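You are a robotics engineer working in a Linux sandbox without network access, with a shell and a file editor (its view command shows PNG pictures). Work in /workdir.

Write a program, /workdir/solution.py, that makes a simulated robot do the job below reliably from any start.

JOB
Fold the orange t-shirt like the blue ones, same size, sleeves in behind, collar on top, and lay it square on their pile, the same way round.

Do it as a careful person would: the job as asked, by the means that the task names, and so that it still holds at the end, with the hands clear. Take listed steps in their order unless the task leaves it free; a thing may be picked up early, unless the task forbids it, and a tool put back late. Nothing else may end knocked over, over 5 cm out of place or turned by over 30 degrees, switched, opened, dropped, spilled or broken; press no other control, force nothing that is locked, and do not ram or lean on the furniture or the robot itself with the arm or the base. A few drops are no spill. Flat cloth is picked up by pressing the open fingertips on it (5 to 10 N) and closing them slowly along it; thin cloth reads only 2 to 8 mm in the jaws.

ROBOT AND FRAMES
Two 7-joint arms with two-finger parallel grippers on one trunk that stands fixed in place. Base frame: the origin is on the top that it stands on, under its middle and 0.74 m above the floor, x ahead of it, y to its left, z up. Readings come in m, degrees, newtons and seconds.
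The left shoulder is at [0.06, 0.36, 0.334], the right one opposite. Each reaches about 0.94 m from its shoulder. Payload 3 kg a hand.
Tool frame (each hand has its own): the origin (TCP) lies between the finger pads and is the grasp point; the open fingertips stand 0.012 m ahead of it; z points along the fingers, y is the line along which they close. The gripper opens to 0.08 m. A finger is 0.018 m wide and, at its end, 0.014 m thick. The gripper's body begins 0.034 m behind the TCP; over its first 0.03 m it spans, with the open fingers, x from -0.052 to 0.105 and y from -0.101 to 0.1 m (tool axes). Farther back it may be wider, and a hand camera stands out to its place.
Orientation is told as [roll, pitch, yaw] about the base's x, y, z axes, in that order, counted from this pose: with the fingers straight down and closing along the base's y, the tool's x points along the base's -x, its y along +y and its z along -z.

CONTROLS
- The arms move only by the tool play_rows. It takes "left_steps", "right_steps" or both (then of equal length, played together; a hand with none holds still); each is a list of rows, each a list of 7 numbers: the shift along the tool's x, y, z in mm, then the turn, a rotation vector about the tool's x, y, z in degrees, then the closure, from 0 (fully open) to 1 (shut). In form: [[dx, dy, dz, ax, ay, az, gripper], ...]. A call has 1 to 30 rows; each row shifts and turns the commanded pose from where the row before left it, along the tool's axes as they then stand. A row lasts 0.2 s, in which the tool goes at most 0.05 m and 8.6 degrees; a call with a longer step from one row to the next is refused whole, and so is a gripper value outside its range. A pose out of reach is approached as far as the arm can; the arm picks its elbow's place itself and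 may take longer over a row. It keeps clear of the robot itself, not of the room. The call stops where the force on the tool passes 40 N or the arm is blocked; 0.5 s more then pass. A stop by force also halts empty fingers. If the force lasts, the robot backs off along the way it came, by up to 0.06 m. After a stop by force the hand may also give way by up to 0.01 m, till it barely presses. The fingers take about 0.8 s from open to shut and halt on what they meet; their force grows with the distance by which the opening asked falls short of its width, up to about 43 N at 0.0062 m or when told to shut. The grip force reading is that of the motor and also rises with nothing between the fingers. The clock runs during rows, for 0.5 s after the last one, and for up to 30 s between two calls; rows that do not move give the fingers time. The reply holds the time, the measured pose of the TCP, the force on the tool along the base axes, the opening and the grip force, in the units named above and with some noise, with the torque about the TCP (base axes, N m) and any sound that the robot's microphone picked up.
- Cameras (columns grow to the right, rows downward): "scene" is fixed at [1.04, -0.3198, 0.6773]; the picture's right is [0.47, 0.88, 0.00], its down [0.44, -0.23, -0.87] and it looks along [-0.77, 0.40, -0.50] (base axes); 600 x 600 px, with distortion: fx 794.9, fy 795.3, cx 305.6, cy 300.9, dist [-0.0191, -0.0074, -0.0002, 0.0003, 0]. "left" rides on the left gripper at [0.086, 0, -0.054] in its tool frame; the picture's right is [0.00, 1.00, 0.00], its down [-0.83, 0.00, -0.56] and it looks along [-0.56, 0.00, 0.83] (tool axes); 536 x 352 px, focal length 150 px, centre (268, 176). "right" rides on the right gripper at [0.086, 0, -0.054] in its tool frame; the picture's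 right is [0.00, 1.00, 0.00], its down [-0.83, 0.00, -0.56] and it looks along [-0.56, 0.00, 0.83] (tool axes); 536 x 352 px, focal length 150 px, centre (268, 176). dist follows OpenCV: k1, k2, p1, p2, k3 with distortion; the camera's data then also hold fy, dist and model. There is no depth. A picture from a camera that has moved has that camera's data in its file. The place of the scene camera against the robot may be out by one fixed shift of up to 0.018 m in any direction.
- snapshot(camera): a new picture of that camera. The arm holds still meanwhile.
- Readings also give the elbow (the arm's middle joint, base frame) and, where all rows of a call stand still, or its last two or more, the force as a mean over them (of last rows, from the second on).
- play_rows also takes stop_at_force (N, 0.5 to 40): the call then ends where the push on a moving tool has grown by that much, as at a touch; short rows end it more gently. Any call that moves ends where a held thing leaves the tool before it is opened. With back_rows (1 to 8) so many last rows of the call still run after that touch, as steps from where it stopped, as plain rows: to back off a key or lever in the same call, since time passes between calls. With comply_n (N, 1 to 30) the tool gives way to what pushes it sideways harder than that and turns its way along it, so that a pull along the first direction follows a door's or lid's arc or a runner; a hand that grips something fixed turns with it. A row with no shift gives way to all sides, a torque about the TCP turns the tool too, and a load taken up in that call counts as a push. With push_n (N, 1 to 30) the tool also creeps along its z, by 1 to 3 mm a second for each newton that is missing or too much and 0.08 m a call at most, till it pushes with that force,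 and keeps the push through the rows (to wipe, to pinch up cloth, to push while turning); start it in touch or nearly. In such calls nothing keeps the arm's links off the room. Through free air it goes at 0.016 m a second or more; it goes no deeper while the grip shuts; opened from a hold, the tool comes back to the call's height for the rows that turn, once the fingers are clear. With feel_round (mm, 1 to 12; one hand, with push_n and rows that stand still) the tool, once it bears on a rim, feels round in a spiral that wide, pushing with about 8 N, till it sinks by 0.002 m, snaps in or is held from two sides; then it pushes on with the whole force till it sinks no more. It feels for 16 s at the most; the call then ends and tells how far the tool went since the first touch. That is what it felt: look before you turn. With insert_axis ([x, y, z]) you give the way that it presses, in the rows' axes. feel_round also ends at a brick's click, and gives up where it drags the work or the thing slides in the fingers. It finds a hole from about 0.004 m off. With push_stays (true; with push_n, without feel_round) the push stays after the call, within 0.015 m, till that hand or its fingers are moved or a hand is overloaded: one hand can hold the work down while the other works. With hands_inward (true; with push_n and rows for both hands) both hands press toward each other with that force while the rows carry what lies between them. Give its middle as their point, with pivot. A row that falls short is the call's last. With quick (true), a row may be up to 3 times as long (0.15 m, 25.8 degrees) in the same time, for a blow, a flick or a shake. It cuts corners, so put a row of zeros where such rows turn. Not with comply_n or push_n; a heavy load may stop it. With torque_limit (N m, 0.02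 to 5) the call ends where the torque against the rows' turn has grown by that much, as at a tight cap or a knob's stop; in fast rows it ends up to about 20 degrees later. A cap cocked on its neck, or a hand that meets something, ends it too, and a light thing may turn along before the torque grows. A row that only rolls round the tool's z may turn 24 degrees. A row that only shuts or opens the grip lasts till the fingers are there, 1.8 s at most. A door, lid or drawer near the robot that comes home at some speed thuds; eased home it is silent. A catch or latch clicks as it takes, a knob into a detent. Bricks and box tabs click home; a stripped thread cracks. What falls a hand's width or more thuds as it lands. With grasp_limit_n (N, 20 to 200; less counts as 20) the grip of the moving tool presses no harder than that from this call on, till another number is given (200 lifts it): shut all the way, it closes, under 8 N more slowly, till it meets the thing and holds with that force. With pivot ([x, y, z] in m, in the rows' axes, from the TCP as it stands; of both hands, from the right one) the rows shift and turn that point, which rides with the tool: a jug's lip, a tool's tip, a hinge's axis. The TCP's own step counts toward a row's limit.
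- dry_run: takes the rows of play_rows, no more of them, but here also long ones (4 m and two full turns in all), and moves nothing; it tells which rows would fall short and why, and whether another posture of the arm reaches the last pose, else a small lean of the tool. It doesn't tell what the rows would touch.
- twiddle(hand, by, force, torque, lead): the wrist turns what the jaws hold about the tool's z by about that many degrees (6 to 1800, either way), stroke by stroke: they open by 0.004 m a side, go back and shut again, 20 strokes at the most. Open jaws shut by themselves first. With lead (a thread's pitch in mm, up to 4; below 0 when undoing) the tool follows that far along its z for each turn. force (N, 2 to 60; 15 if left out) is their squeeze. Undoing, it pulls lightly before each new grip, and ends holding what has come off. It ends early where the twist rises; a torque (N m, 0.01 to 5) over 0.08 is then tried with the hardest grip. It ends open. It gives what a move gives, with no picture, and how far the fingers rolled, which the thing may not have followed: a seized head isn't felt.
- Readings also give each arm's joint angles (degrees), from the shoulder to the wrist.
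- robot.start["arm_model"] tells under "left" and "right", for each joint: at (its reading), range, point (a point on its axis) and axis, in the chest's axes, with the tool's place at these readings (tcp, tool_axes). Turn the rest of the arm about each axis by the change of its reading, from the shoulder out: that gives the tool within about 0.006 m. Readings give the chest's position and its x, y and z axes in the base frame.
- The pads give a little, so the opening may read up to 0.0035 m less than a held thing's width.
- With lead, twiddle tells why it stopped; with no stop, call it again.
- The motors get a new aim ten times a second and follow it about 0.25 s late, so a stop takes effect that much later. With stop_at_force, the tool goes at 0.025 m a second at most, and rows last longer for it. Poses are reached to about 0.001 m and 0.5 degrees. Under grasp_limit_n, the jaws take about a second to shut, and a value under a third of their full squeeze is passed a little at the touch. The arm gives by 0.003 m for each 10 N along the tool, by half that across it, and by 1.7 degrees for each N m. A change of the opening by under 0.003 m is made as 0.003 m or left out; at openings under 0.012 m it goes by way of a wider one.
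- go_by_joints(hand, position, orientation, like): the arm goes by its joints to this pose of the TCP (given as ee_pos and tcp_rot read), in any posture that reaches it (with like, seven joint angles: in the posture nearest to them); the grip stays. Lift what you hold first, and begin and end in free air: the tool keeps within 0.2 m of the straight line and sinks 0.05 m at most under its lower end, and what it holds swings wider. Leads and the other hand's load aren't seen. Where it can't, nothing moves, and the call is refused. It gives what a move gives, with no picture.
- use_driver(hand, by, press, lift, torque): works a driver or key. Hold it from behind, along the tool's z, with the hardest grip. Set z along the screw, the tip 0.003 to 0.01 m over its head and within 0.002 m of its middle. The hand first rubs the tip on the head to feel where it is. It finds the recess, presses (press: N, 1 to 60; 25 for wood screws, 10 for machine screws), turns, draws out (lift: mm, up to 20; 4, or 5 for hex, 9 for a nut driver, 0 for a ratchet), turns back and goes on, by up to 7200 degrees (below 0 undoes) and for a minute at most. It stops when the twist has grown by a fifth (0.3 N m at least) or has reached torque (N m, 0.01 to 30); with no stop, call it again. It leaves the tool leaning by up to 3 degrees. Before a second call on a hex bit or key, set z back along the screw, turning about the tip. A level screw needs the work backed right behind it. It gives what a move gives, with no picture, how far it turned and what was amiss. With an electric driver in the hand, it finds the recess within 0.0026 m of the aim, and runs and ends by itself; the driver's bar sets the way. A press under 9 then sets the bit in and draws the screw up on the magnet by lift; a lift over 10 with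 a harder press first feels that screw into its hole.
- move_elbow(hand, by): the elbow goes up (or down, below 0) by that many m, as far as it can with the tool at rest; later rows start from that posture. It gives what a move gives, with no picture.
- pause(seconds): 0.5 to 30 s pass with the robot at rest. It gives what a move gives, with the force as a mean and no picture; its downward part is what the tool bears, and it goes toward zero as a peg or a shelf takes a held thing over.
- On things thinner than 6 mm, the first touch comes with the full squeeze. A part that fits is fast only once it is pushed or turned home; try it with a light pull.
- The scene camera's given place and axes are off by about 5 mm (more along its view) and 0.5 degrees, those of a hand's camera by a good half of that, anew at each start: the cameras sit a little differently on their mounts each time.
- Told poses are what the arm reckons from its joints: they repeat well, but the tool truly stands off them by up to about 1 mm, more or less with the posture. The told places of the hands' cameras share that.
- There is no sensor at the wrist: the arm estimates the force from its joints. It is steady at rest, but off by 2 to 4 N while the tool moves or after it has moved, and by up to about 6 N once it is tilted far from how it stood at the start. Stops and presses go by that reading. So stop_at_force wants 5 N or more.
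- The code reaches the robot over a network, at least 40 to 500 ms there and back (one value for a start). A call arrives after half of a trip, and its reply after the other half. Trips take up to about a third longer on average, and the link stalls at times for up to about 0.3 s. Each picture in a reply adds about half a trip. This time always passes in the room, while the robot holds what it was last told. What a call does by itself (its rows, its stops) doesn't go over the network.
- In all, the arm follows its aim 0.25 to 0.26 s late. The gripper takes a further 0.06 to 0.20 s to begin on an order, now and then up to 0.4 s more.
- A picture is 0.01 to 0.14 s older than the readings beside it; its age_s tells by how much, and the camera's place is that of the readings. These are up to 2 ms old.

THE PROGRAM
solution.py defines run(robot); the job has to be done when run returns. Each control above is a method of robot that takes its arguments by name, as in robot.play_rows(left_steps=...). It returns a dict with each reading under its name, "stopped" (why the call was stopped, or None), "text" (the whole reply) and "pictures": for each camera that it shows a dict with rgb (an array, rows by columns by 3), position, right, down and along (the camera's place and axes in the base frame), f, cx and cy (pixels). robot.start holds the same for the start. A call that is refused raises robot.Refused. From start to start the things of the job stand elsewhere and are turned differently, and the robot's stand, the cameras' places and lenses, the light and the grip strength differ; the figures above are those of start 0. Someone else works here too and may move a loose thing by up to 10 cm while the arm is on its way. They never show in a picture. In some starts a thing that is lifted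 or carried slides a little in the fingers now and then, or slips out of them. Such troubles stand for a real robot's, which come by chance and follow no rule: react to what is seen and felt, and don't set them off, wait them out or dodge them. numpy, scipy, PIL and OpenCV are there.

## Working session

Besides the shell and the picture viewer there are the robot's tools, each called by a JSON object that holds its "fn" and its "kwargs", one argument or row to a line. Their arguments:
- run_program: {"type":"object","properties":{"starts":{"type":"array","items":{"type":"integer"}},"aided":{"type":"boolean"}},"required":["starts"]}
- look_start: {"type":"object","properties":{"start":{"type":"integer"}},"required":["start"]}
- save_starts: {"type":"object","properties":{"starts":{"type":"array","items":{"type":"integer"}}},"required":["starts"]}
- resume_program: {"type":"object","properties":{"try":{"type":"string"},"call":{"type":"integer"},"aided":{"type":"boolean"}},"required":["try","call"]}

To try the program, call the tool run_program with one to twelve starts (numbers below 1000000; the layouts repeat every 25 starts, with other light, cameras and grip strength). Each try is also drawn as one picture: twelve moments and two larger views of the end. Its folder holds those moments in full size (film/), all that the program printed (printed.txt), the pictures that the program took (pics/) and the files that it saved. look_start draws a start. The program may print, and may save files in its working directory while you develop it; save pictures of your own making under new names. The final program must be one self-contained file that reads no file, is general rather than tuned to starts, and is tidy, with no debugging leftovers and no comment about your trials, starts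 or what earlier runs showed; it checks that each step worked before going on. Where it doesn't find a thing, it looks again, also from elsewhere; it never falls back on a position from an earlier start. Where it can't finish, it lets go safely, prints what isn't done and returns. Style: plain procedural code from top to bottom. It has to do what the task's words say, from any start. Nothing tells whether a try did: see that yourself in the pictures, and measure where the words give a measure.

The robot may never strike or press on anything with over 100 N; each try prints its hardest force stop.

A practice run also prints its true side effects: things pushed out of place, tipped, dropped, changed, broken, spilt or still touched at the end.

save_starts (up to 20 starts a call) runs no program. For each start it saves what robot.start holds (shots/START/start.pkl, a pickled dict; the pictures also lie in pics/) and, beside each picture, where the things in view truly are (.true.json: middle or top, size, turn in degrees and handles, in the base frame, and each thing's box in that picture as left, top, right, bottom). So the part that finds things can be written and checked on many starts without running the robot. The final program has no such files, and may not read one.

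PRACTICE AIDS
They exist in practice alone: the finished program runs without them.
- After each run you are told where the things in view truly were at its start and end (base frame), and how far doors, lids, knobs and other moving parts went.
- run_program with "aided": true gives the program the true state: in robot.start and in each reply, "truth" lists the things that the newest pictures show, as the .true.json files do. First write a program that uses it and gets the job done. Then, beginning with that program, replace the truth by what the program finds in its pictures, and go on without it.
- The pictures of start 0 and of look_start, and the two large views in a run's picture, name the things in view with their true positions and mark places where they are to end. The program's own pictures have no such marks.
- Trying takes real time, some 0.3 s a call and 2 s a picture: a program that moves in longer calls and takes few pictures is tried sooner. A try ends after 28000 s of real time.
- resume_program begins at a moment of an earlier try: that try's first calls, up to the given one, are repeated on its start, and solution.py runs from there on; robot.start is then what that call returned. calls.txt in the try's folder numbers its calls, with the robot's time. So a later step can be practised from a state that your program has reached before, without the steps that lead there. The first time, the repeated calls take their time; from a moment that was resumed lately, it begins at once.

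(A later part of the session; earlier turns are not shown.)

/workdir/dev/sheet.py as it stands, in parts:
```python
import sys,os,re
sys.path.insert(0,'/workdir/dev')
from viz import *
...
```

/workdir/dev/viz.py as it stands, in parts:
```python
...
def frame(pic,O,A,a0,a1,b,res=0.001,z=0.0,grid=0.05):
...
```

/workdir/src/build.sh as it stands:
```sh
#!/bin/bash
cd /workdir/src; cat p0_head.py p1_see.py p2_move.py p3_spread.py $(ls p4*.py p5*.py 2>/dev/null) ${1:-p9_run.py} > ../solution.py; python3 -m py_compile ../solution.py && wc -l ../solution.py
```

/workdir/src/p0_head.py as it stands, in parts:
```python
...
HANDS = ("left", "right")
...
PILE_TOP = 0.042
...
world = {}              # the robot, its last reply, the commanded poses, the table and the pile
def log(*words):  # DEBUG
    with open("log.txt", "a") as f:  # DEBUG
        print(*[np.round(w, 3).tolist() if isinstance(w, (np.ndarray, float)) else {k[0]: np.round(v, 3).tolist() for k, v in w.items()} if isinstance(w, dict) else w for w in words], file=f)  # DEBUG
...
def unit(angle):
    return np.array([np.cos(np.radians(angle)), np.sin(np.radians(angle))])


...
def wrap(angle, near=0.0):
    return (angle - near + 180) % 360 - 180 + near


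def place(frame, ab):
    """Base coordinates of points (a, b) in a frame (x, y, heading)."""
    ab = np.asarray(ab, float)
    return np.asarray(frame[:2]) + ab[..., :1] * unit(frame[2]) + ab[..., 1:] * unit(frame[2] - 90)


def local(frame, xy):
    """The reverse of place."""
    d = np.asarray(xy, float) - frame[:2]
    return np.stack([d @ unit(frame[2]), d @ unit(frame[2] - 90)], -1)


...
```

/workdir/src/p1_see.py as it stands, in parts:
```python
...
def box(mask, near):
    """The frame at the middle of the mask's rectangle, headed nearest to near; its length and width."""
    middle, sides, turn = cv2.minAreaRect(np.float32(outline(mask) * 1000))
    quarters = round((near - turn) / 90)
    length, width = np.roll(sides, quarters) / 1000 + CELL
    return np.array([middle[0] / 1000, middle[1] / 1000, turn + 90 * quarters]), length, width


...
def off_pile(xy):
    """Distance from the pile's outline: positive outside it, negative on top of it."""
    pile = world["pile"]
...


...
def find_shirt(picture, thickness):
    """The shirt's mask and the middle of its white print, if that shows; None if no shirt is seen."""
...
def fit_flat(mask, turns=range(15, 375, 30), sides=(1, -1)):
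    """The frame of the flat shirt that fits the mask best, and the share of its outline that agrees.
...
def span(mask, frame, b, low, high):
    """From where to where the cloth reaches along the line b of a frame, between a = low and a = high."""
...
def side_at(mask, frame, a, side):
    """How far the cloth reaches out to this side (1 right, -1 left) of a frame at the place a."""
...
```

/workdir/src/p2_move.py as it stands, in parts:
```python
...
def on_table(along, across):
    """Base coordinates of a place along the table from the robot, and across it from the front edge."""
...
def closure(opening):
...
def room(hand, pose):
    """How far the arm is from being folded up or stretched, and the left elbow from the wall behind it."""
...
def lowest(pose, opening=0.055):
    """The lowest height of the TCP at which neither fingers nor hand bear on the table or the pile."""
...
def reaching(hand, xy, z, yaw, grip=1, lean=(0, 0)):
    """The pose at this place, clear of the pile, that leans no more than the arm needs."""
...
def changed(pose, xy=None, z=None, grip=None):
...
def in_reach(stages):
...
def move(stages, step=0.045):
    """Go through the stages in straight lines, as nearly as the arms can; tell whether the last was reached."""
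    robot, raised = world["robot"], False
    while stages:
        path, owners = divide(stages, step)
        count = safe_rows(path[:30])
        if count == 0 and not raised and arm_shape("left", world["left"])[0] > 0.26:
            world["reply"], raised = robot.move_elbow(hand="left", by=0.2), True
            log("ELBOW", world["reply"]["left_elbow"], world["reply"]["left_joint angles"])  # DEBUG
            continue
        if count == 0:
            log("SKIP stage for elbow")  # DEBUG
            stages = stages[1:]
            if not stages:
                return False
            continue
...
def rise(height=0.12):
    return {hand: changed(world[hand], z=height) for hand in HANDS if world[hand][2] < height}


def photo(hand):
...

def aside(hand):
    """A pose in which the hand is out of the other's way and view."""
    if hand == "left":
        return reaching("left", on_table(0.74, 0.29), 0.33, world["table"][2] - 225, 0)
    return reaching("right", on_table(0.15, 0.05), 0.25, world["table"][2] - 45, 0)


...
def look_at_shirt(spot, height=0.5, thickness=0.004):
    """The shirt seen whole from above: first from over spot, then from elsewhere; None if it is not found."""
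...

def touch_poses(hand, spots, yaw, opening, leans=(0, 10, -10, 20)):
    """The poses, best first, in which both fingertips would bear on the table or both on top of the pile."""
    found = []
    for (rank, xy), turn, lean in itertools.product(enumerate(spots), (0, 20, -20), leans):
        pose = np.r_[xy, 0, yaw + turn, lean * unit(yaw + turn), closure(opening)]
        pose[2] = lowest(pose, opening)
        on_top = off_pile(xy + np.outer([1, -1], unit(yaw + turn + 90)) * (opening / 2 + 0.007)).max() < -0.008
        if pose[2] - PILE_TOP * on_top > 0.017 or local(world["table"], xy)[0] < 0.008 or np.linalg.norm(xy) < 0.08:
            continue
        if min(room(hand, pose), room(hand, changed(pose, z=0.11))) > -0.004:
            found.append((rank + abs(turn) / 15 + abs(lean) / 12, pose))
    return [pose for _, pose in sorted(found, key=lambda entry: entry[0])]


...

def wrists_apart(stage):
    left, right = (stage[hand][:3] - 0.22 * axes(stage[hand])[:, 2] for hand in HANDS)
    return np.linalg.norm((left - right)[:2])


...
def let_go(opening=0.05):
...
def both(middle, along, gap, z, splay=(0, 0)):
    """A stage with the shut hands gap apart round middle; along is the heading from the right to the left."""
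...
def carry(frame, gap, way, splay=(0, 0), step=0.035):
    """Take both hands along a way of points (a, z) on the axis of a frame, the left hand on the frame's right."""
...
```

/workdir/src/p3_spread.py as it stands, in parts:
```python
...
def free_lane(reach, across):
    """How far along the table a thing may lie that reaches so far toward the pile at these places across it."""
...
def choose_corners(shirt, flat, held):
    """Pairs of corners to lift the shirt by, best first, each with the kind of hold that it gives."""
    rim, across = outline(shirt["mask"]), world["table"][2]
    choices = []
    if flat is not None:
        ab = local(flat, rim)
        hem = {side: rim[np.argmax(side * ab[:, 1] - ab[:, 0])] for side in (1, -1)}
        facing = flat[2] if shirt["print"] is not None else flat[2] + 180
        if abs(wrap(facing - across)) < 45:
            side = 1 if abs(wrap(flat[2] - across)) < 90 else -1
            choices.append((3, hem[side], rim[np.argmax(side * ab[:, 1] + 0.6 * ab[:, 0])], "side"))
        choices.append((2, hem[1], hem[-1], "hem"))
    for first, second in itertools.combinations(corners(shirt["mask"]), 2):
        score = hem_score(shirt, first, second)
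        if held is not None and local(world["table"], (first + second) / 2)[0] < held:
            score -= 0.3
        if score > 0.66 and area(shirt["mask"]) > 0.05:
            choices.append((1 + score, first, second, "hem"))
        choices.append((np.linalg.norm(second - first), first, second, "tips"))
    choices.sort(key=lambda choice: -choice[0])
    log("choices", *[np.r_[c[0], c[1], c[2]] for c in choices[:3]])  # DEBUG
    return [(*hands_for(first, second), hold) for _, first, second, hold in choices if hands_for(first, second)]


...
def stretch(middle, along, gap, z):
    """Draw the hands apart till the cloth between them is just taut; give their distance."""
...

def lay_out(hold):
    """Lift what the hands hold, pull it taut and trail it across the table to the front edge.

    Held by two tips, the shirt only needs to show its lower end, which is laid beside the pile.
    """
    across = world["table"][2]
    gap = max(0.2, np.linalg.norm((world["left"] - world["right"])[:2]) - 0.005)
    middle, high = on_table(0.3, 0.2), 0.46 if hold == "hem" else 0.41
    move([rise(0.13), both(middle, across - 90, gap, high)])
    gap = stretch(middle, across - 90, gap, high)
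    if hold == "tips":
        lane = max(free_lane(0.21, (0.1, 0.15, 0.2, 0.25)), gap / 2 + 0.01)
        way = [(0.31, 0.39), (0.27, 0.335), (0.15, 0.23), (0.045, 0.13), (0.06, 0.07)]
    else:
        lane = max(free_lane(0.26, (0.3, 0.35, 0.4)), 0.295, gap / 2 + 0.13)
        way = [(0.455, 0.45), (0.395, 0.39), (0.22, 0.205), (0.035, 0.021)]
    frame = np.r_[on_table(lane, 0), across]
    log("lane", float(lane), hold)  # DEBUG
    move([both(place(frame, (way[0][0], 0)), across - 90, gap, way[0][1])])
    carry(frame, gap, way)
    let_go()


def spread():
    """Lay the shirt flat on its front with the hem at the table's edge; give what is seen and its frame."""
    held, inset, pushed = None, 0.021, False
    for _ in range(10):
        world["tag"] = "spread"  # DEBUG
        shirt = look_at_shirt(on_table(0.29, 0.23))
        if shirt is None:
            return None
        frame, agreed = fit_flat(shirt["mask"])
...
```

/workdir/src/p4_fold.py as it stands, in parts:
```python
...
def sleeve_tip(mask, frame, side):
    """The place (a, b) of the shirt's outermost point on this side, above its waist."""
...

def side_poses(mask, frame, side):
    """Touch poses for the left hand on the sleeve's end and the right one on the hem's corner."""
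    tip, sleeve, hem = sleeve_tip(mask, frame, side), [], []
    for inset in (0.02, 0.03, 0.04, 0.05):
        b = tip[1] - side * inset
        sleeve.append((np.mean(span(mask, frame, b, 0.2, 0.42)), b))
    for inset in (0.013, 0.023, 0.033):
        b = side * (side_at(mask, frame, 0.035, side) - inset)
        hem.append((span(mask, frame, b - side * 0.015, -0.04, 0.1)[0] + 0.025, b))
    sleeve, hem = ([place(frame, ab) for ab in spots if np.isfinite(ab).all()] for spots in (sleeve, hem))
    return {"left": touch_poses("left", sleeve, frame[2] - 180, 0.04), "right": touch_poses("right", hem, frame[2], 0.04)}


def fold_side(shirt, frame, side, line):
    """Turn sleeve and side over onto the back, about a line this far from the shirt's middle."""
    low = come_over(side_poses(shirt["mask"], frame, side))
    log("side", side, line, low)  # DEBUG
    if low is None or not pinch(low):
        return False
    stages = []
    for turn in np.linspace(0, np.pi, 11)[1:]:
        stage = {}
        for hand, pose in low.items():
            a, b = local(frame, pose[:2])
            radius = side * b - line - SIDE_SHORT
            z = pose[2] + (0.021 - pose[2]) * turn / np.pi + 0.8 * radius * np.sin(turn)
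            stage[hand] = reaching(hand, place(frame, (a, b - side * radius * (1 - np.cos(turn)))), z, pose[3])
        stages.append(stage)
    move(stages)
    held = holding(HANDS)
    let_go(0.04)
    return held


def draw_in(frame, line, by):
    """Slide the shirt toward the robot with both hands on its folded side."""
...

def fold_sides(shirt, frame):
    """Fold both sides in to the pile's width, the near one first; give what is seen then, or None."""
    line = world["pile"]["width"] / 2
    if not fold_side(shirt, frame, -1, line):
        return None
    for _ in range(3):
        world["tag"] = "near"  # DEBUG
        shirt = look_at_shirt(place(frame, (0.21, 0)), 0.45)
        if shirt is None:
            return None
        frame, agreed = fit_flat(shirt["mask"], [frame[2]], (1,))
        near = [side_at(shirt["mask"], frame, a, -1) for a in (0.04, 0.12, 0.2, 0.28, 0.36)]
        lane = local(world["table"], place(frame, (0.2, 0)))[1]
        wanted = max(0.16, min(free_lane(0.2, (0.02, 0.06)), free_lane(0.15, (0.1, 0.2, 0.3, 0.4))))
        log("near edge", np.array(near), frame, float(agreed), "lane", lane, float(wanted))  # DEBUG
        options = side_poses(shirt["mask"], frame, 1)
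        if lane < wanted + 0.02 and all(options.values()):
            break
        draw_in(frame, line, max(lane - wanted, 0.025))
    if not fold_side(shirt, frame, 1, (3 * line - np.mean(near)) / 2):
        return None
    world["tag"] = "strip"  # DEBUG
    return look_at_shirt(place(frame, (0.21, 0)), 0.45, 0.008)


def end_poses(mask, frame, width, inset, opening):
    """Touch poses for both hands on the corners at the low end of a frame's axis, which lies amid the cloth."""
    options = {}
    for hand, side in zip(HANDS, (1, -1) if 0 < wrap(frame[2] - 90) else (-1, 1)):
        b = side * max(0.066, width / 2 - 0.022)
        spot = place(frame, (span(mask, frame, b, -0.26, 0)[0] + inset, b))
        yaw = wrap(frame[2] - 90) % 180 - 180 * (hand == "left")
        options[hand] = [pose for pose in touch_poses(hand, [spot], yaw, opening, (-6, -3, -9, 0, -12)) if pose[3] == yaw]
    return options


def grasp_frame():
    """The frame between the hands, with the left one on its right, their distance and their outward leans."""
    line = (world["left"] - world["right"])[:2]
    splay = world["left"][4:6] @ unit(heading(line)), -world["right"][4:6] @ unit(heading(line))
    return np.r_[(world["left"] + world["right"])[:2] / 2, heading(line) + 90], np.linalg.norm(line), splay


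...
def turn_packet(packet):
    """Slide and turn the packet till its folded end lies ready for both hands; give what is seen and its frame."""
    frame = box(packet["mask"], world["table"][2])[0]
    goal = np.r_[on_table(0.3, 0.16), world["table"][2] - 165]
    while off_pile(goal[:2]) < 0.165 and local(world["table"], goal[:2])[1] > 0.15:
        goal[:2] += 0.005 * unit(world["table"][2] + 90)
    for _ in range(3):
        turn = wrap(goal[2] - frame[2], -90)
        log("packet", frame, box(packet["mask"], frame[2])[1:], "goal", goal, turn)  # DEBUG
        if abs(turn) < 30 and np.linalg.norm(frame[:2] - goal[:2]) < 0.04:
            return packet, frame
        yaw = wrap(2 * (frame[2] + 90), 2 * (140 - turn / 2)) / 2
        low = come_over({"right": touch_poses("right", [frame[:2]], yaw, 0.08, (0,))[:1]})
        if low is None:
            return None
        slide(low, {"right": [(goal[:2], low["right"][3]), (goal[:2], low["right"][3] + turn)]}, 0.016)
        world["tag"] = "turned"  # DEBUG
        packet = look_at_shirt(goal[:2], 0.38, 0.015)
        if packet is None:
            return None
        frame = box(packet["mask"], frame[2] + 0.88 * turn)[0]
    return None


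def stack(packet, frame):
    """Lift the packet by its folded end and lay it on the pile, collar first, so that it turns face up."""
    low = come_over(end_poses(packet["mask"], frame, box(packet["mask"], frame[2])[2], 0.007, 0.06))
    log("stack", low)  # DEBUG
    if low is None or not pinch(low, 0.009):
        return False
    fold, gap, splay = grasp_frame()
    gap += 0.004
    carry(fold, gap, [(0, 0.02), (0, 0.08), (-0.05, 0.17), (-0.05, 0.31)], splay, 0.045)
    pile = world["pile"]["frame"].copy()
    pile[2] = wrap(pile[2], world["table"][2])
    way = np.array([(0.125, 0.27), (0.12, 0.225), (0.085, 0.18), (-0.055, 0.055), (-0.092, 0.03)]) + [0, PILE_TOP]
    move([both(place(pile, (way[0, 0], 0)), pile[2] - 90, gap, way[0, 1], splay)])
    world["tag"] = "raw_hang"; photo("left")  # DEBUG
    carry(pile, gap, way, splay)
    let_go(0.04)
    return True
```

View /workdir/runs/031_start0/film.png

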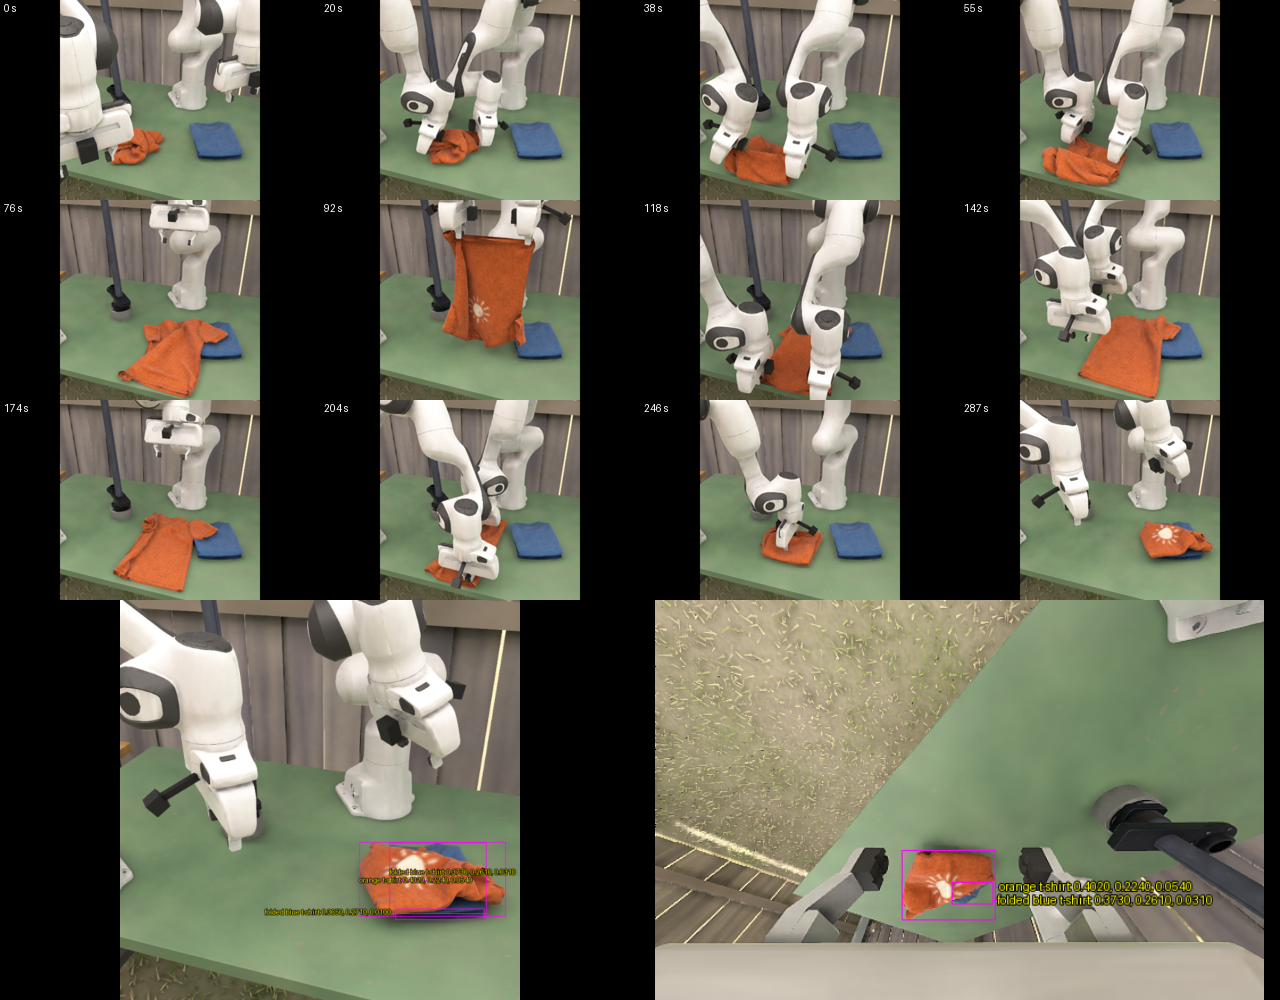

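```bash
cd /workdir && src/build.sh && cat > /tmp/t.py <<'E'
import sys,pickle; sys.path.insert(0,'/workdir')
import numpy as np, solution as S
np.set_printoptions(precision=3,suppress=True)
S.log=lambda *a:None
def load(f,th=0.004):
    d=pickle.load(open(f,'rb')); S.world['table']=d['table']; S.world['pile']=d['pile']
    return S.find_shirt(d['pic'],th)
for f in ['031_start12/v011_right_near','031_start12/v013_right_near','031_start1/v020_right_near','031_start1/v021_right_near']:
    sh=load('runs/'+f+'.pkl'); fr,ag=S.fit_flat(sh['mask'],[135],(1,))
    o=S.side_poses(sh['mask'],fr,1); tip=S.place(fr,S.sleeve_tip(sh['mask'],fr,1))
    print(f,{k:len(v) for k,v in o.items()},'tip',S.local(S.world['table'],tip), S.off_pile(tip))
    for inset in (0.02,0.03,0.04,0.05):
        t=S.sleeve_tip(sh['mask'],fr,1); b=t[1]-inset; xy=S.place(fr,(np.mean(S.span(sh['mask'],fr,b,0.2,0.42)),b))
        print('  ',inset,S.off_pile(xy).round(3),[(l,round(S.lowest(np.r_[xy,0,-45,l*S.unit(-45),0.5],0.04),3),round(S.room('left',np.r_[xy,0.015,-45,l*S.unit(-45),0.5]),3)) for l in (0,10,-10,20)])
sh=load('runs/031_start6/v016_right_turned.pkl',0.015); fr,l,w=S.box(sh['mask'],-30)
o=S.end_poses(sh['mask'],fr,w,0.007,0.06); print(fr,l,w,o)
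E
python3 /tmp/t.py
```

```text
932 ../solution.py
031_start12/v011_right_near {'left': 0, 'right': 36} tip [0.321 0.478] -0.004133197758359006
   0.02 0.007 [(0, np.float64(0.056), np.float64(0.03)), (10, np.float64(0.057), np.float64(0.058)), (-10, np.float64(0.057), np.float64(0.01)), (20, np.float64(0.058), np.float64(0.09))]
   0.03 0.001 [(0, np.float64(0.056), np.float64(0.054)), (10, np.float64(0.057), np.float64(0.082)), (-10, np.float64(0.057), np.float64(0.032)), (20, np.float64(0.058), np.float64(0.116))]
   0.04 0.012 [(0, np.float64(0.056), np.float64(0.046)), (10, np.float64(0.057), np.float64(0.075)), (-10, np.float64(0.057), np.float64(0.025)), (20, np.float64(0.058), np.float64(0.108))]
   0.05 0.022 [(0, np.float64(0.056), np.float64(0.041)), (10, np.float64(0.057), np.float64(0.069)), (-10, np.float64(0.057), np.float64(0.019)), (20, np.float64(0.058), np.float64(0.103))]
031_start12/v013_right_near {'left': 0, 'right': 36} tip [0.308 0.468] -0.0006574724540156507
   0.02 0.015 [(0, np.float64(0.056), np.float64(0.028)), (10, np.float64(0.057), np.float64(0.055)), (-10, np.float64(0.057), np.float64(0.008)), (20, np.float64(0.058), np.float64(0.088))]
   0.03 0.02 [(0, np.float64(0.056), np.float64(0.032)), (10, np.float64(0.057), np.float64(0.06)), (-10, np.float64(0.057), np.float64(0.011)), (20, np.float64(0.058), np.float64(0.093))]
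   0.04 0.031 [(0, np.float64(0.056), np.float64(0.025)), (10, np.float64(0.057), np.float64(0.053)), (-10, np.float64(0.057), np.float64(0.004)), (20, np.float64(0.058), np.float64(0.086))]
   0.05 0.041 [(0, np.float64(0.056), np.float64(0.019)), (10, np.float64(0.057), np.float64(0.047)), (-10, np.float64(0.057), np.float64(-0.002)), (20, np.float64(0.058), np.float64(0.08))]
031_start1/v020_right_near {'left': 0, 'right': 14} tip [0.306 0.436] 0.03620362093033529
   0.02 0.036 [(0, np.float64(0.014), np.float64(0.009)), (10, np.float64(0.019), np.float64(0.037)), (-10, np.float64(0.015), np.float64(-0.011)), (20, np.float64(0.029), np.float64(0.07))]
   0.03 0.033 [(0, np.float64(0.014), np.float64(0.008)), (10, np.float64(0.019), np.float64(0.036)), (-10, np.float64(0.015), np.float64(-0.012)), (20, np.float64(0.029), np.float64(0.07))]
   0.04 0.034 [(0, np.float64(0.014), np.float64(0.005)), (10, np.float64(0.019), np.float64(0.033)), (-10, np.float64(0.015), np.float64(-0.015)), (20, np.float64(0.029), np.float64(0.067))]
   0.05 0.034 [(0, np.float64(0.014), np.float64(0.003)), (10, np.float64(0.019), np.float64(0.032)), (-10, np.float64(0.015), np.float64(-0.017)), (20, np.float64(0.029), np.float64(0.065))]
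031_start1/v021_right_near {'left': 0, 'right': 18} tip [0.308 0.412] 0.03921392797426344
   0.02 0.04 [(0, np.float64(0.014), np.float64(-0.0)), (10, np.float64(0.019), np.float64(0.028)), (-10, np.float64(0.015), np.float64(-0.02)), (20, np.float64(0.029), np.float64(0.061))]
   0.03 0.039 [(0, np.float64(0.014), np.float64(-0.002)), (10, np.float64(0.019), np.float64(0.026)), (-10, np.float64(0.015), np.float64(-0.022)), (20, np.float64(0.029), np.float64(0.06))]
   0.04 0.038 [(0, np.float64(0.014), np.float64(-0.003)), (10, np.float64(0.019), np.float64(0.026)), (-10, np.float64(0.015), np.float64(-0.022)), (20, np.float64(0.029), np.float64(0.06))]
   0.05 0.031 [(0, np.float64(0.014), np.float64(0.002)), (10, np.float64(0.019), np.float64(0.031)), (-10, np.float64(0.015), np.float64(-0.018)), (20, np.float64(0.029), np.float64(0.065))]
[  0.368   0.04  -24.624] 0.21934225463867188 0.19873677062988282 {'left': [], 'right': [array([ 0.254,  0.008,  0.014, 65.376,  0.   ,  0.   ,  0.25 ]), array([ 0.254,  0.008,  0.014, 65.376, -1.25 , -2.727,  0.25 ]), array([ 0.254,  0.008,  0.014, 65.376, -2.5  , -5.454,  0.25 ]), array([ 0.254,  0.008,  0.015, 65.376, -3.75 , -8.182,  0.25 ]), array([  0.254,   0.008,   0.015,  65.376,  -5.   , -10.909,   0.25 ])]}
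```

```bash
cd /workdir && python3 - <<'E'
import sys; sys.path.insert(0,'dev')
from viz import *
a=load('runs/031_start0/v024_left_raw_hang.pkl')['rgb'][...,::-1]
a=cv2.resize(a,None,fx=1.3,fy=1.3)
ims=[a]
for f,z,O in (('v023_right_turned',0.012,(0.337,0.0)),('v025_left_end',0.05,(0.376,0.261))):
    p=load('runs/031_start0/%s.pkl'%f); im=frame(p,np.array(O),135,-0.18,0.18,0.18,0.36/a.shape[0],z,0); ims.append(cv2.resize(im,(a.shape[0],a.shape[0])))
cv2.imwrite('my/a.png',np.hstack(ims))
E
```

```text
(no output)
```

View /workdir/my/a.png

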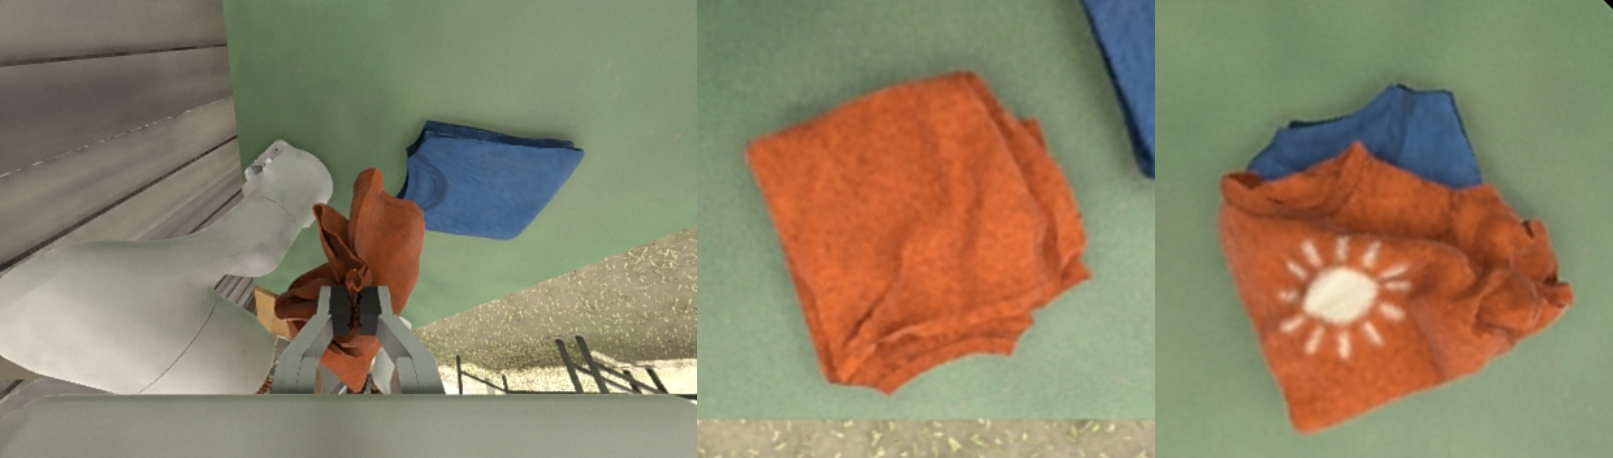

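```bash
cd /workdir && for s in 0 4; do grep -n -A5 -B4 -m1 "^lane" runs/031_start$s/log.txt | cut -c1-420; done; grep -E "^move" runs/031_start*/log.txt | grep -v "\[\]$" | sed 's/move t//' | awk -F'elb' '{print substr($1,1,30), substr($2,11,260)}' | head -20
```

```text
40-move t 32.8 ('l', [0.4448, 0.1704, 0.4099], [-135.0, 0.0, 0.0], [-0.7, -2.6, -0.5], 0.0054) ('r', [0.2545, -0.02, 0.4092], [45.0, 0.0, 0.0], [0.3, 3.1, -2.7], 0.006) elb 0.36/0.37 []
41-pull 0.27 5.586
42-move t 33.6 ('l', [0.4501, 0.1752, 0.41], [-135.0, 0.0, 0.0], [-3.0, -2.8, -0.2], 0.0054) ('r', [0.2492, -0.0253, 0.4095], [45.0, 0.0, 0.0], [1.3, 5.9, -1.3], 0.006) elb 0.36/0.36 []
43-pull 0.286 10.041
44:lane 0.17 tips
45-move t 35.1 ('l', [0.278, 0.1588, 0.3909], [-135.0, 19.0, -18.0], [-1.8, -1.3, -1.5], 0.0051) ('r', [0.0815, -0.0374, 0.3895], [45.0, 0.0, 0.0], [1.3, 3.9, -1.9], 0.006) elb 0.42/0.42 []
46-move t 38.4 ('l', [0.4538, -0.0179, 0.0702], [-135.0, 0.0, 0.0], [-1.8, -1.3, 0.6], 0.0051) ('r', [0.2593, -0.2141, 0.0706], [45.0, 19.0, 14.0], [-0.1, 3.9, 1.5], 0.006) elb 0.00/0.00 []
47-move t 40.0 ('l', [0.4543, -0.0174, 0.0703], [-135.0, 0.0, 0.0], [0.2, -0.1, 0.5], 0.0504) ('r', [0.2585, -0.2146, 0.0701], [45.0, 19.0, 14.0], [-0.7, 1.6, -1.0], 0.0495) elb 0.00/0.00 []
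48-move t 44.7 ('l', [0.5982, 0.4486, 0.3301], [-90.0, 0.0, 0.0], [0.0, -0.3, 0.2], 0.0801) ('r', [0.277, 0.1327, 0.4202], [135.0, -14.0, 14.0], [-0.7, 0.3, -2.4], 0.0777) elb 0.23/0.23 []
49-photo 7 right spread
38-move t 40.7 ('l', [0.4497, 0.1851, 0.4104], [-135.0, 0.0, 0.0], [-4.3, -1.1, 0.3], 0.0051) ('r', [0.2394, -0.0265, 0.4102], [45.0, 0.0, 0.0], [2.8, 2.7, -1.8], 0.0054) elb 0.36/0.37 []
39-pull 0.299 5.707
40-move t 41.9 ('l', [0.4548, 0.19, 0.4101], [-135.0, 0.0, 0.0], [-6.2, -1.5, -0.2], 0.0051) ('r', [0.2345, -0.0319, 0.4108], [45.0, 0.0, 0.0], [6.8, 1.9, -0.9], 0.0054) elb 0.36/0.36 []
41-pull 0.315 9.597
42:lane 0.255 tips
43-move t 43.5 ('l', [0.3431, 0.2344, 0.3905], [-135.0, 18.0, -8.0], [-1.7, -1.1, 0.8], 0.0051) ('r', [0.1267, 0.0166, 0.3909], [45.0, 0.0, 0.0], [4.2, 2.0, -1.9], 0.0054) elb 0.41/0.42 []
44-move t 47.1 ('l', [0.5199, 0.057, 0.0715], [-135.0, 0.0, 0.0], [-2.2, -0.5, 1.3], 0.0051) ('r', [0.3034, -0.1597, 0.0712], [45.0, 5.0, 4.0], [2.3, 1.6, -1.7], 0.0054) elb 0.01/0.00 []
45-move t 48.9 ('l', [0.5201, 0.0578, 0.0708], [-135.0, 0.0, 0.0], [-1.1, 1.1, 1.2], 0.0496) ('r', [0.3032, -0.1598, 0.0705], [45.0, 5.0, 4.0], [3.3, 0.9, -0.8], 0.0496) elb 0.01/0.00 []
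46-move t 53.0 ('l', [0.5924, 0.4553, 0.3311], [-90.0, 0.0, 0.0], [-0.6, 0.2, -1.3], 0.0797) ('r', [0.2724, 0.1376, 0.4212], [135.0, -14.0, 14.0], [1.6, -1.1, -2.4], 0.0797) elb 0.24/0.24 []
47-photo 6 right spread
runs/031_start0/log.txt: 186.8  ['left hand out of reach, approached as far as the arm can: row 3 (row 3: the arm would meet the other arm; short by 0.013 m and 0.0 degrees)']
```

```bash
cd /workdir && python3 - <<'E'
def sub(p,old,new,n=1):
    s=open(p).read(); assert s.count(old)>=1,(p,old); open(p,'w').write(s.replace(old,new)) 
def between(p,a,b,new):
    s=open(p).read(); i=s.index(a); j=s.index(b,i) if b else len(s); open(p,'w').write(s[:i]+new+s[j:])
open('/workdir/dev/ed.py','w').write('''def sub(p,old,new):
    p='/workdir/src/'+p; s=open(p).read(); assert s.count(old)==1,(p,old,s.count(old)); open(p,'w').write(s.replace(old,new))
def between(p,a,b,new):
    p='/workdir/src/'+p; s=open(p).read(); i=s.index(a); j=s.index(b,i) if b else len(s); open(p,'w').write(s[:i]+new+s[j:])
''')
import sys; sys.path.insert(0,'/workdir/dev')
from ed import *
sub('p2_move.py','''def aside(hand):''','''def scene(tag):  # DEBUG
    world["n"] = world.get("n", 0) + 1  # DEBUG
    pickle.dump({"pic": dict(world["robot"].snapshot(camera="scene")["pictures"]["scene"])}, open("v%03d_scene_%s.pkl" % (world["n"], tag), "wb"))  # DEBUG
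# DEBUG
# DEBUG
def aside(hand):''')
between('p2_move.py','def touch_poses','def wrists_apart','''def touch_poses(hand, spots, yaw, opening, leans=(0, 10, -10, 20), turns=(0, 20, -20)):
    """The poses, best first, in which both fingertips would bear on the table or both on top of the pile."""
    found = []
    for (rank, xy), turn, lean in itertools.product(enumerate(spots), turns, leans):
        pose = np.r_[xy, 0, yaw + turn, lean * unit(yaw + turn), closure(opening)]
        pose[2] = lowest(pose, opening)
        on_top = off_pile(xy + np.outer([1, -1], unit(yaw + turn + 90)) * (opening / 2 + 0.007)).max() < -0.008
        if pose[2] - PILE_TOP * on_top > 0.017 or local(world["table"], xy)[0] < 0.008 or np.linalg.norm(xy) < 0.08:
            continue
        if min(room(hand, pose), room(hand, changed(pose, z=pose[2] + 0.04))) > -0.004:
            found.append((rank + abs(turn) / 15 + abs(lean) / 12, pose))
    return [pose for _, pose in sorted(found, key=lambda entry: entry[0])]


def raised(hand, pose, z):
    return reaching(hand, pose[:2], z, pose[3], pose[6], pose[4:6])


def come_over(options):
    """Bring the hands over the first of their touch poses that the arms can reach together, and give these."""
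    pairs = sorted(itertools.product(*(enumerate(poses) for poses in options.values())), key=lambda pair: sum(k for k, _ in pair))
    pairs = [dict(zip(options, (pose for _, pose in pair))) for pair in pairs]
    pairs = [pair for pair in pairs if len(pair) == 1 or wrists_apart(pair) > 0.178]
    if not pairs:
        return None
    idle = {hand: aside(hand) for hand in HANDS if hand not in options}
    move([stage for stage in (rise(), {**idle, **{hand: raised(hand, pose, 0.17) for hand, pose in pairs[0].items()}}) if stage])
    for low in pairs[:12]:
        over = {hand: raised(hand, pose, pose[2] + 0.09) for hand, pose in low.items()}
        if in_reach([over, low]):
            return low if move([over]) else None
    return None


''')
sub('p2_move.py','return {hand: changed(world[hand], z=height) for hand in HANDS if world[hand][2] < height}','return {hand: raised(hand, world[hand], height) for hand in HANDS if world[hand][2] < height}')
sub('p2_move.py','robot, raised = world["robot"], False','robot, lifted = world["robot"], False')
sub('p2_move.py','if count == 0 and not raised and','if count == 0 and not lifted and')
sub('p2_move.py','world["reply"], raised = robot','world["reply"], lifted = robot')
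sub('p3_spread.py','local(world["table"], (first + second) / 2)[0] < held','local(world["table"], [first, second])[:, 0].min() < held')
between('p3_spread.py','def lay_out','def spread','''def lay_out(hold):
    """Lift what the hands hold, pull it taut and trail it across the table to the front edge.

    Held by two tips, the shirt only needs to show its lower end, which is laid beside the pile.
    """
    across = world["table"][2]
    gap = max(0.2, np.linalg.norm((world["left"] - world["right"])[:2]) - 0.005)
    middle, high = on_table(0.27, 0.2), 0.5
    move([rise(0.13), both(middle, across - 90, gap, high)])
    gap = stretch(middle, across - 90, gap, high)
    scene("hang")  # DEBUG
    if hold == "tips":
        lane = max(free_lane(0.21, (0.1, 0.15, 0.2, 0.25)), gap / 2 + 0.02)
        way = [(0.31, 0.47), (0.28, 0.4), (0.15, 0.27), (0.05, 0.19), (0.075, 0.13), (0.07, 0.07)]
    else:
        lane = max(free_lane(0.26, (0.3, 0.35, 0.4)), 0.295, gap / 2 + 0.13)
        way = [(0.465, 0.46), (0.405, 0.39), (0.23, 0.205), (0.045, 0.021)]
    frame = np.r_[on_table(lane, 0), across]
    log("lane", float(lane), hold, gap)  # DEBUG
    move([both(place(frame, (way[0][0], 0)), across - 90, gap, way[0][1])])
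    scene("start")  # DEBUG
    carry(frame, gap, way)
    let_go()


''')
between('p4_fold.py','def side_poses','def fold_side(','''def side_poses(mask, frame, side):
    """Touch poses for the left hand on the sleeve's end and the right one on the hem's corner."""
    tip, sleeve, hem = sleeve_tip(mask, frame, side), [], []
    for inset, share in sorted(itertools.product((0.02, 0.035, 0.05, 0.065), (0.5, 0.25, 0.8)), key=lambda p: p[0] + abs(p[1] - 0.5) / 9):
        b = tip[1] - side * inset
        sleeve.append((np.interp(share, (0, 1), span(mask, frame, b, 0.23, 0.42)), b))
    for inset in (0.013, 0.023, 0.033):
        b = side * (side_at(mask, frame, 0.035, side) - inset)
        hem.append((span(mask, frame, b - side * 0.015, -0.04, 0.1)[0] + 0.025, b))
    sleeve, hem = ([place(frame, ab) for ab in spots if np.isfinite(ab).all()] for spots in (sleeve, hem))
    return {"left": touch_poses("left", sleeve, frame[2] - 180, 0.04, turns=(0, 20, -20, -45, -70)),
            "right": touch_poses("right", hem, frame[2], 0.04)}


''')
between('p4_fold.py','def fold_sides','def end_poses','''def fold_sides(shirt, frame):
    """Fold both sides in to the pile's width, the near one first; give what is seen then, or None."""
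    line = world["pile"]["width"] / 2
    if not fold_side(shirt, frame, -1, line):
        return None
    wanted = np.clip(min(free_lane(0.2, (0.02, 0.06)), free_lane(0.15, (0.1, 0.2, 0.3, 0.4))), 0.17, 0.2)
    by = local(world["table"], place(frame, (0.2, 0)))[1] - wanted
    for _ in range(3):
        draw_in(frame, line, by)
        world["tag"] = "near"  # DEBUG
        shirt = look_at_shirt(place(frame, (0.21, -by)), 0.45)
        if shirt is None:
            return None
        frame, agreed = fit_flat(shirt["mask"], [frame[2]], (1,))
        near = [side_at(shirt["mask"], frame, a, -1) for a in (0.04, 0.12, 0.2, 0.28, 0.36)]
        lane = local(world["table"], place(frame, (0.2, 0)))[1]
        log("near edge", np.array(near), frame, float(agreed), "lane", lane, float(wanted), "tip", sleeve_tip(shirt["mask"], frame, 1))  # DEBUG
        if lane < wanted + 0.025 and all(side_poses(shirt["mask"], frame, 1).values()):
            break
        by = max(lane - wanted, 0.025)
    if not fold_side(shirt, frame, 1, (3 * line - np.mean(near)) / 2):
        return None
    world["tag"] = "strip"  # DEBUG
    return look_at_shirt(place(frame, (0.21, 0)), 0.45, 0.008)


''')
between('p4_fold.py','def end_poses','def grasp_frame','''def end_poses(mask, frame, width, inset, opening):
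    """Touch poses for both hands on the corners at the low end of a frame's axis, which lies amid the cloth."""
    options = {}
    for hand, side in zip(HANDS, (1, -1) if 0 < wrap(frame[2] - 90) else (-1, 1)):
        b = side * max(0.066, width / 2 - 0.022)
        spots = [place(frame, (span(mask, frame, b, -0.26, 0)[0] + inset + more, b)) for more in (0, 0.01, 0.02)]
        yaw = wrap(frame[2] - 90) % 180 - 180 * (hand == "left")
        options[hand] = touch_poses(hand, spots, yaw, opening, (-6, -3, -9, 0, -12, 6), (0,))
    return options


''')
sub('p4_fold.py','goal = np.r_[on_table(0.3, 0.16), world["table"][2] - 165]','goal = np.r_[on_table(0.25, 0.19), world["table"][2] - 100]')
sub('p4_fold.py','''    fold, gap, splay = grasp_frame()
    gap += 0.004
    carry(fold, gap, [(0, 0.02), (0, 0.08), (-0.05, 0.17), (-0.05, 0.31)], splay, 0.045)''','''    fold, gap, splay = grasp_frame()
    gap += 0.004
    carry(fold, gap, [(0, 0.02), (0, 0.08), (-0.05, 0.17), (-0.05, 0.31)], splay, 0.045)
    scene("lift")  # DEBUG''')
sub('p4_fold.py','''    world["tag"] = "raw_hang"; photo("left")  # DEBUG''','''    scene("over")  # DEBUG''')
E
src/build.sh; grep -n "def load" -A6 dev/viz.py
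```

```text
946 ../solution.py
27:def load(p):
28-    if p.endswith('.png'):
29-        d=json.load(open(p[:-4]+'.json')); d={k:(np.array(v) if isinstance(v,list) else v) for k,v in d.items()}
30-        d['rgb']=cv2.imread(p)[...,::-1].copy(); return d
31-    return pickle.load(open(p,"rb"))["pic"]
32-def tile(ims,cols,scale=1.0):
33-    h=max(i.shape[0] for i in ims); w=max(i.shape[1] for i in ims)
```

{"fn": "run_program", "kwargs": {
  "starts": [4,0,6,12,1,18]
}}

```text
start 4: the program ran to its end; ended at 273 s after 142 calls; force stops 0; side effects: none; picture: runs/032_start4/film.png
truly, at the start (base frame, m): orange t-shirt middle [0.372, 0.044, 0.026], its own corners (two of the hem, then the upper outer ends) [[0.368, 0.062, 0.001], [0.339, 0.002, 0.001], [0.322, -0.036, 0.005], [0.396, 0.14, 0.001]], the middle of its top edge [0.277, -0.021, 0.001], 24% lying open; folded blue t-shirt middle [0.542, 0.295, 0.031], turned 17.0 degrees; folded blue t-shirt middle [0.544, 0.303, 0.01], turned 14.0 degrees
truly, at the end (base frame, m): orange t-shirt middle [0.399, 0.192, 0.031], its own corners (two of the hem, then the upper outer ends) [[0.395, 0.172, 0.001], [0.438, 0.154, 0.002], [0.414, 0.278, 0.006], [0.402, 0.217, 0.002]], the middle of its top edge [0.351, 0.175, 0.002], 18% lying open; folded blue t-shirt middle [0.542, 0.295, 0.031], turned 17.0 degrees; folded blue t-shirt middle [0.544, 0.303, 0.01], turned 14.0 degrees

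start 0: the program ran to its end; ended at 202 s after 134 calls; force stops 0; side effects: none; picture: runs/032_start0/film.png
truly, at the start (base frame, m): orange t-shirt middle [0.247, -0.043, 0.026], its own corners (two of the hem, then the upper outer ends) [[0.24, -0.026, 0.001], [0.221, -0.09, 0.001], [0.211, -0.131, 0.005], [0.254, 0.055, 0.001]], the middle of its top edge [0.164, -0.123, 0.001], 24% lying open; folded blue t-shirt middle [0.373, 0.261, 0.031], turned 66.0 degrees; folded blue t-shirt middle [0.365, 0.271, 0.01], turned 63.0 degrees
truly, at the end (base frame, m): orange t-shirt middle [0.415, 0.22, 0.054], its own corners (two of the hem, then the upper outer ends) [[0.381, 0.159, 0.002], [0.37, 0.275, 0.044], [0.386, 0.215, 0.047], [0.36, 0.173, 0.05]], the middle of its top edge [0.292, 0.271, 0.043], 28% lying open; folded blue t-shirt middle [0.373, 0.261, 0.031], turned 66.0 degrees; folded blue t-shirt middle [0.365, 0.271, 0.01], turned 63.0 degrees

start 6: the program ran to its end; ended at 232 s after 139 calls; force stops 0; side effects: none; picture: runs/032_start6/film.png
truly, at the start (base frame, m): orange t-shirt middle [0.302, 0.087, 0.026], its own corners (two of the hem, then the upper outer ends) [[0.291, 0.103, 0.001], [0.284, 0.037, 0.001], [0.28, -0.005, 0.005], [0.293, 0.186, 0.001]], the middle of its top edge [0.233, -0.005, 0.001], 24% lying open; folded blue t-shirt middle [0.498, 0.292, 0.031], turned 39.0 degrees; folded blue t-shirt middle [0.501, 0.309, 0.01], turned 36.0 degrees
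truly, at the end (base frame, m): orange t-shirt middle [0.512, 0.272, 0.058], its own corners (two of the hem, then the upper outer ends) [[0.416, 0.298, 0.043], [0.516, 0.35, 0.056], [0.459, 0.312, 0.071], [0.511, 0.321, 0.057]], the middle of its top edge [0.428, 0.359, 0.043], 27% lying open; folded blue t-shirt middle [0.498, 0.292, 0.031], turned 39.0 degrees; folded blue t-shirt middle [0.501, 0.309, 0.01], turned 36.0 degrees

start 12: the program ran to its end; ended at 249 s after 176 calls; force stops 0; side effects: none; picture: runs/032_start12/film.png
truly, at the start (base frame, m): orange t-shirt middle [0.221, 0.063, 0.026], its own corners (two of the hem, then the upper outer ends) [[0.211, 0.078, 0.001], [0.205, 0.012, 0.001], [0.202, -0.03, 0.005], [0.21, 0.161, 0.001]], the middle of its top edge [0.155, -0.031, 0.001], 24% lying open; folded blue t-shirt middle [0.464, 0.347, 0.031], turned 20.0 degrees; folded blue t-shirt middle [0.465, 0.355, 0.01], turned 17.0 degrees
truly, at the end (base frame, m): orange t-shirt middle [0.465, 0.327, 0.057], its own corners (two of the hem, then the upper outer ends) [[0.361, 0.353, 0.038], [0.5, 0.398, 0.055], [0.489, 0.362, 0.057], [0.443, 0.383, 0.059]], the middle of its top edge [0.415, 0.44, 0.043], 30% lying open; folded blue t-shirt middle [0.464, 0.347, 0.031], turned 20.0 degrees; folded blue t-shirt middle [0.465, 0.355, 0.01], turned 17.0 degrees

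start 1: the program ran to its end; ended at 272 s after 141 calls; force stops 0; side effects: none; picture: runs/032_start1/film.png
truly, at the start (base frame, m): orange t-shirt middle [0.253, 0.049, 0.026], its own corners (two of the hem, then the upper outer ends) [[0.247, 0.068, 0.001], [0.223, 0.006, 0.001], [0.207, -0.034, 0.005], [0.271, 0.147, 0.001]], the middle of its top edge [0.162, -0.021, 0.001], 24% lying open; folded blue t-shirt middle [0.495, 0.166, 0.031], turned 50.0 degrees; folded blue t-shirt middle [0.489, 0.179, 0.01], turned 47.0 degrees
truly, at the end (base frame, m): orange t-shirt middle [0.514, 0.144, 0.057], its own corners (two of the hem, then the upper outer ends) [[0.43, 0.192, 0.049], [0.525, 0.23, 0.056], [0.527, 0.217, 0.068], [0.454, 0.146, 0.055]], the middle of its top edge [0.41, 0.198, 0.043], 26% lying open; folded blue t-shirt middle [0.495, 0.166, 0.031], turned 50.0 degrees; folded blue t-shirt middle [0.489, 0.179, 0.01], turned 47.0 degrees

start 18: the program ran to its end; ended at 270 s after 175 calls; force stops 0; side effects: none; picture: runs/032_start18/film.png
truly, at the start (base frame, m): orange t-shirt middle [0.204, 0.0, 0.026], its own corners (two of the hem, then the upper outer ends) [[0.197, 0.017, 0.001], [0.178, -0.047, 0.001], [0.167, -0.087, 0.005], [0.212, 0.098, 0.001]], the middle of its top edge [0.121, -0.079, 0.001], 24% lying open; folded blue t-shirt middle [0.472, 0.183, 0.031], turned 42.0 degrees; folded blue t-shirt middle [0.473, 0.199, 0.01], turned 39.0 degrees
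truly, at the end (base frame, m): orange t-shirt middle [0.48, 0.168, 0.05], its own corners (two of the hem, then the upper outer ends) [[0.359, 0.128, 0.014], [0.49, 0.275, 0.053], [0.469, 0.174, 0.047], [0.37, 0.178, 0.055]], the middle of its top edge [0.441, 0.308, 0.039], 35% lying open; folded blue t-shirt middle [0.472, 0.183, 0.031], turned 42.0 degrees; folded blue t-shirt middle [0.473, 0.199, 0.01], turned 39.0 degrees
```

```bash
cd /workdir; cat > dev/brief.sh <<'E'
#!/bin/bash
# brief.sh RUN regex [starts]
run=$1; rx=$2; shift 2
for d in $( [ $# -gt 0 ] && for s in "$@"; do echo runs/${run}_start$s; done || ls -dv runs/${run}_start* ); do echo "== ${d##*_}"; grep -E "$rx" $d/log.txt | sed 's/np.float64//g' | cut -c1-${W:-170}; done
E
chmod +x dev/brief.sh; dev/brief.sh 032 "^(lane|near edge|strip|END)"; WIN=-0.05,0.7,-0.43,0.13 python3 dev/sheet.py 032 "spread|near|strip|packet|turned|end" 0.0036 9
```

```text
== start0
lane 0.17 tips 0.289
lane 0.295 hem 0.257
near edge [0.106, 0.11, 0.111, 0.11, 0.106] [0.416, -0.117, 137.538] 0.976 lane 0.202 0.2 tip [0.318, 0.196]
strip [0.281, 0.008, 137.603] 0.409 0.211 0.871 [[0.093, 0.103, 0.104, 0.099, 0.093], [0.1, 0.103, 0.099, 0.09, 0.078]]
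END [-0.027, -0.011] 8.948 0.259 0.253
== start1
lane 0.16 tips 0.276
lane 0.33 hem 0.288
near edge [0.094, 0.097, 0.098, 0.1, 0.103] [0.395, -0.14, 135.666] 1.0 lane 0.178 0.18 tip [0.32, 0.246]
strip [0.25, 0.007, 138.013] 0.432 0.187 0.914 [[0.08, 0.088, 0.088, 0.086, 0.09], [0.087, 0.089, 0.092, 0.092, 0.09]]
END [-0.023, -0.0] 5.496 0.236 0.207
== start4
lane 0.255 tips 0.289
lane 0.295 hem 0.275
near edge [0.084, 0.089, 0.09, 0.091, 0.087] [0.391, -0.148, 130.269] 1.0 lane 0.188 0.2 tip [0.322, 0.254]
strip [0.257, 0.02, 132.221] 0.443 0.177 0.909 [[0.075, 0.083, 0.085, 0.087, 0.08], [0.087, 0.083, 0.083, 0.087, 0.085]]
END [-0.048, -0.168] -37.725 0.229 0.185
== start6
lane 0.245 tips 0.299
lane 0.295 hem 0.287
near edge [0.093, 0.093, 0.092, 0.096, 0.096] [0.398, -0.129, 134.869] 1.0 lane 0.19 0.2 tip [0.31, 0.255]
strip [0.259, 0.013, 137.873] 0.452 0.179 0.869 [[0.083, 0.089, 0.083, 0.08, 0.078], [0.086, 0.086, 0.082, 0.088, 0.088]]
END [-0.018, -0.001] 5.885 0.238 0.21
== start12
lane 0.24 tips 0.297
lane 0.295 hem 0.266
lane 0.295 hem 0.294
near edge [0.083, 0.087, 0.083, 0.082, 0.085] [0.402, -0.156, 130.734] 0.976 lane 0.189 0.2 tip [0.35, 0.206]
strip [0.274, 0.021, 131.186] 0.442 0.193 0.914 [[0.087, 0.094, 0.09, 0.093, 0.095], [0.09, 0.091, 0.092, 0.091, 0.094]]
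END [-0.004, -0.004] 2.546 0.244 0.236
== start18
lane 0.164 tips 0.289
lane 0.295 hem 0.297
near edge [0.078, 0.113, 0.1, 0.096, 0.091] [0.452, -0.095, 146.612] 0.992 lane 0.212 0.2 tip [0.304, 0.247]
near edge [0.073, 0.114, 0.102, 0.101, 0.098] [0.439, -0.115, 145.594] 0.984 lane 0.192 0.2 tip [0.32, 0.243]
near edge [0.088, 0.125, 0.117, 0.119, 0.118] [0.426, -0.123, 143.872] 0.968 lane 0.183 0.2 tip [0.328, 0.225]
strip [0.249, -0.013, 144.615] 0.432 0.212 0.829 [[0.051, 0.099, 0.096, 0.098, 0.097], [0.102, 0.095, 0.086, 0.092, 0.091]]
END [0.008, -0.01] -1.663 0.264 0.264
```

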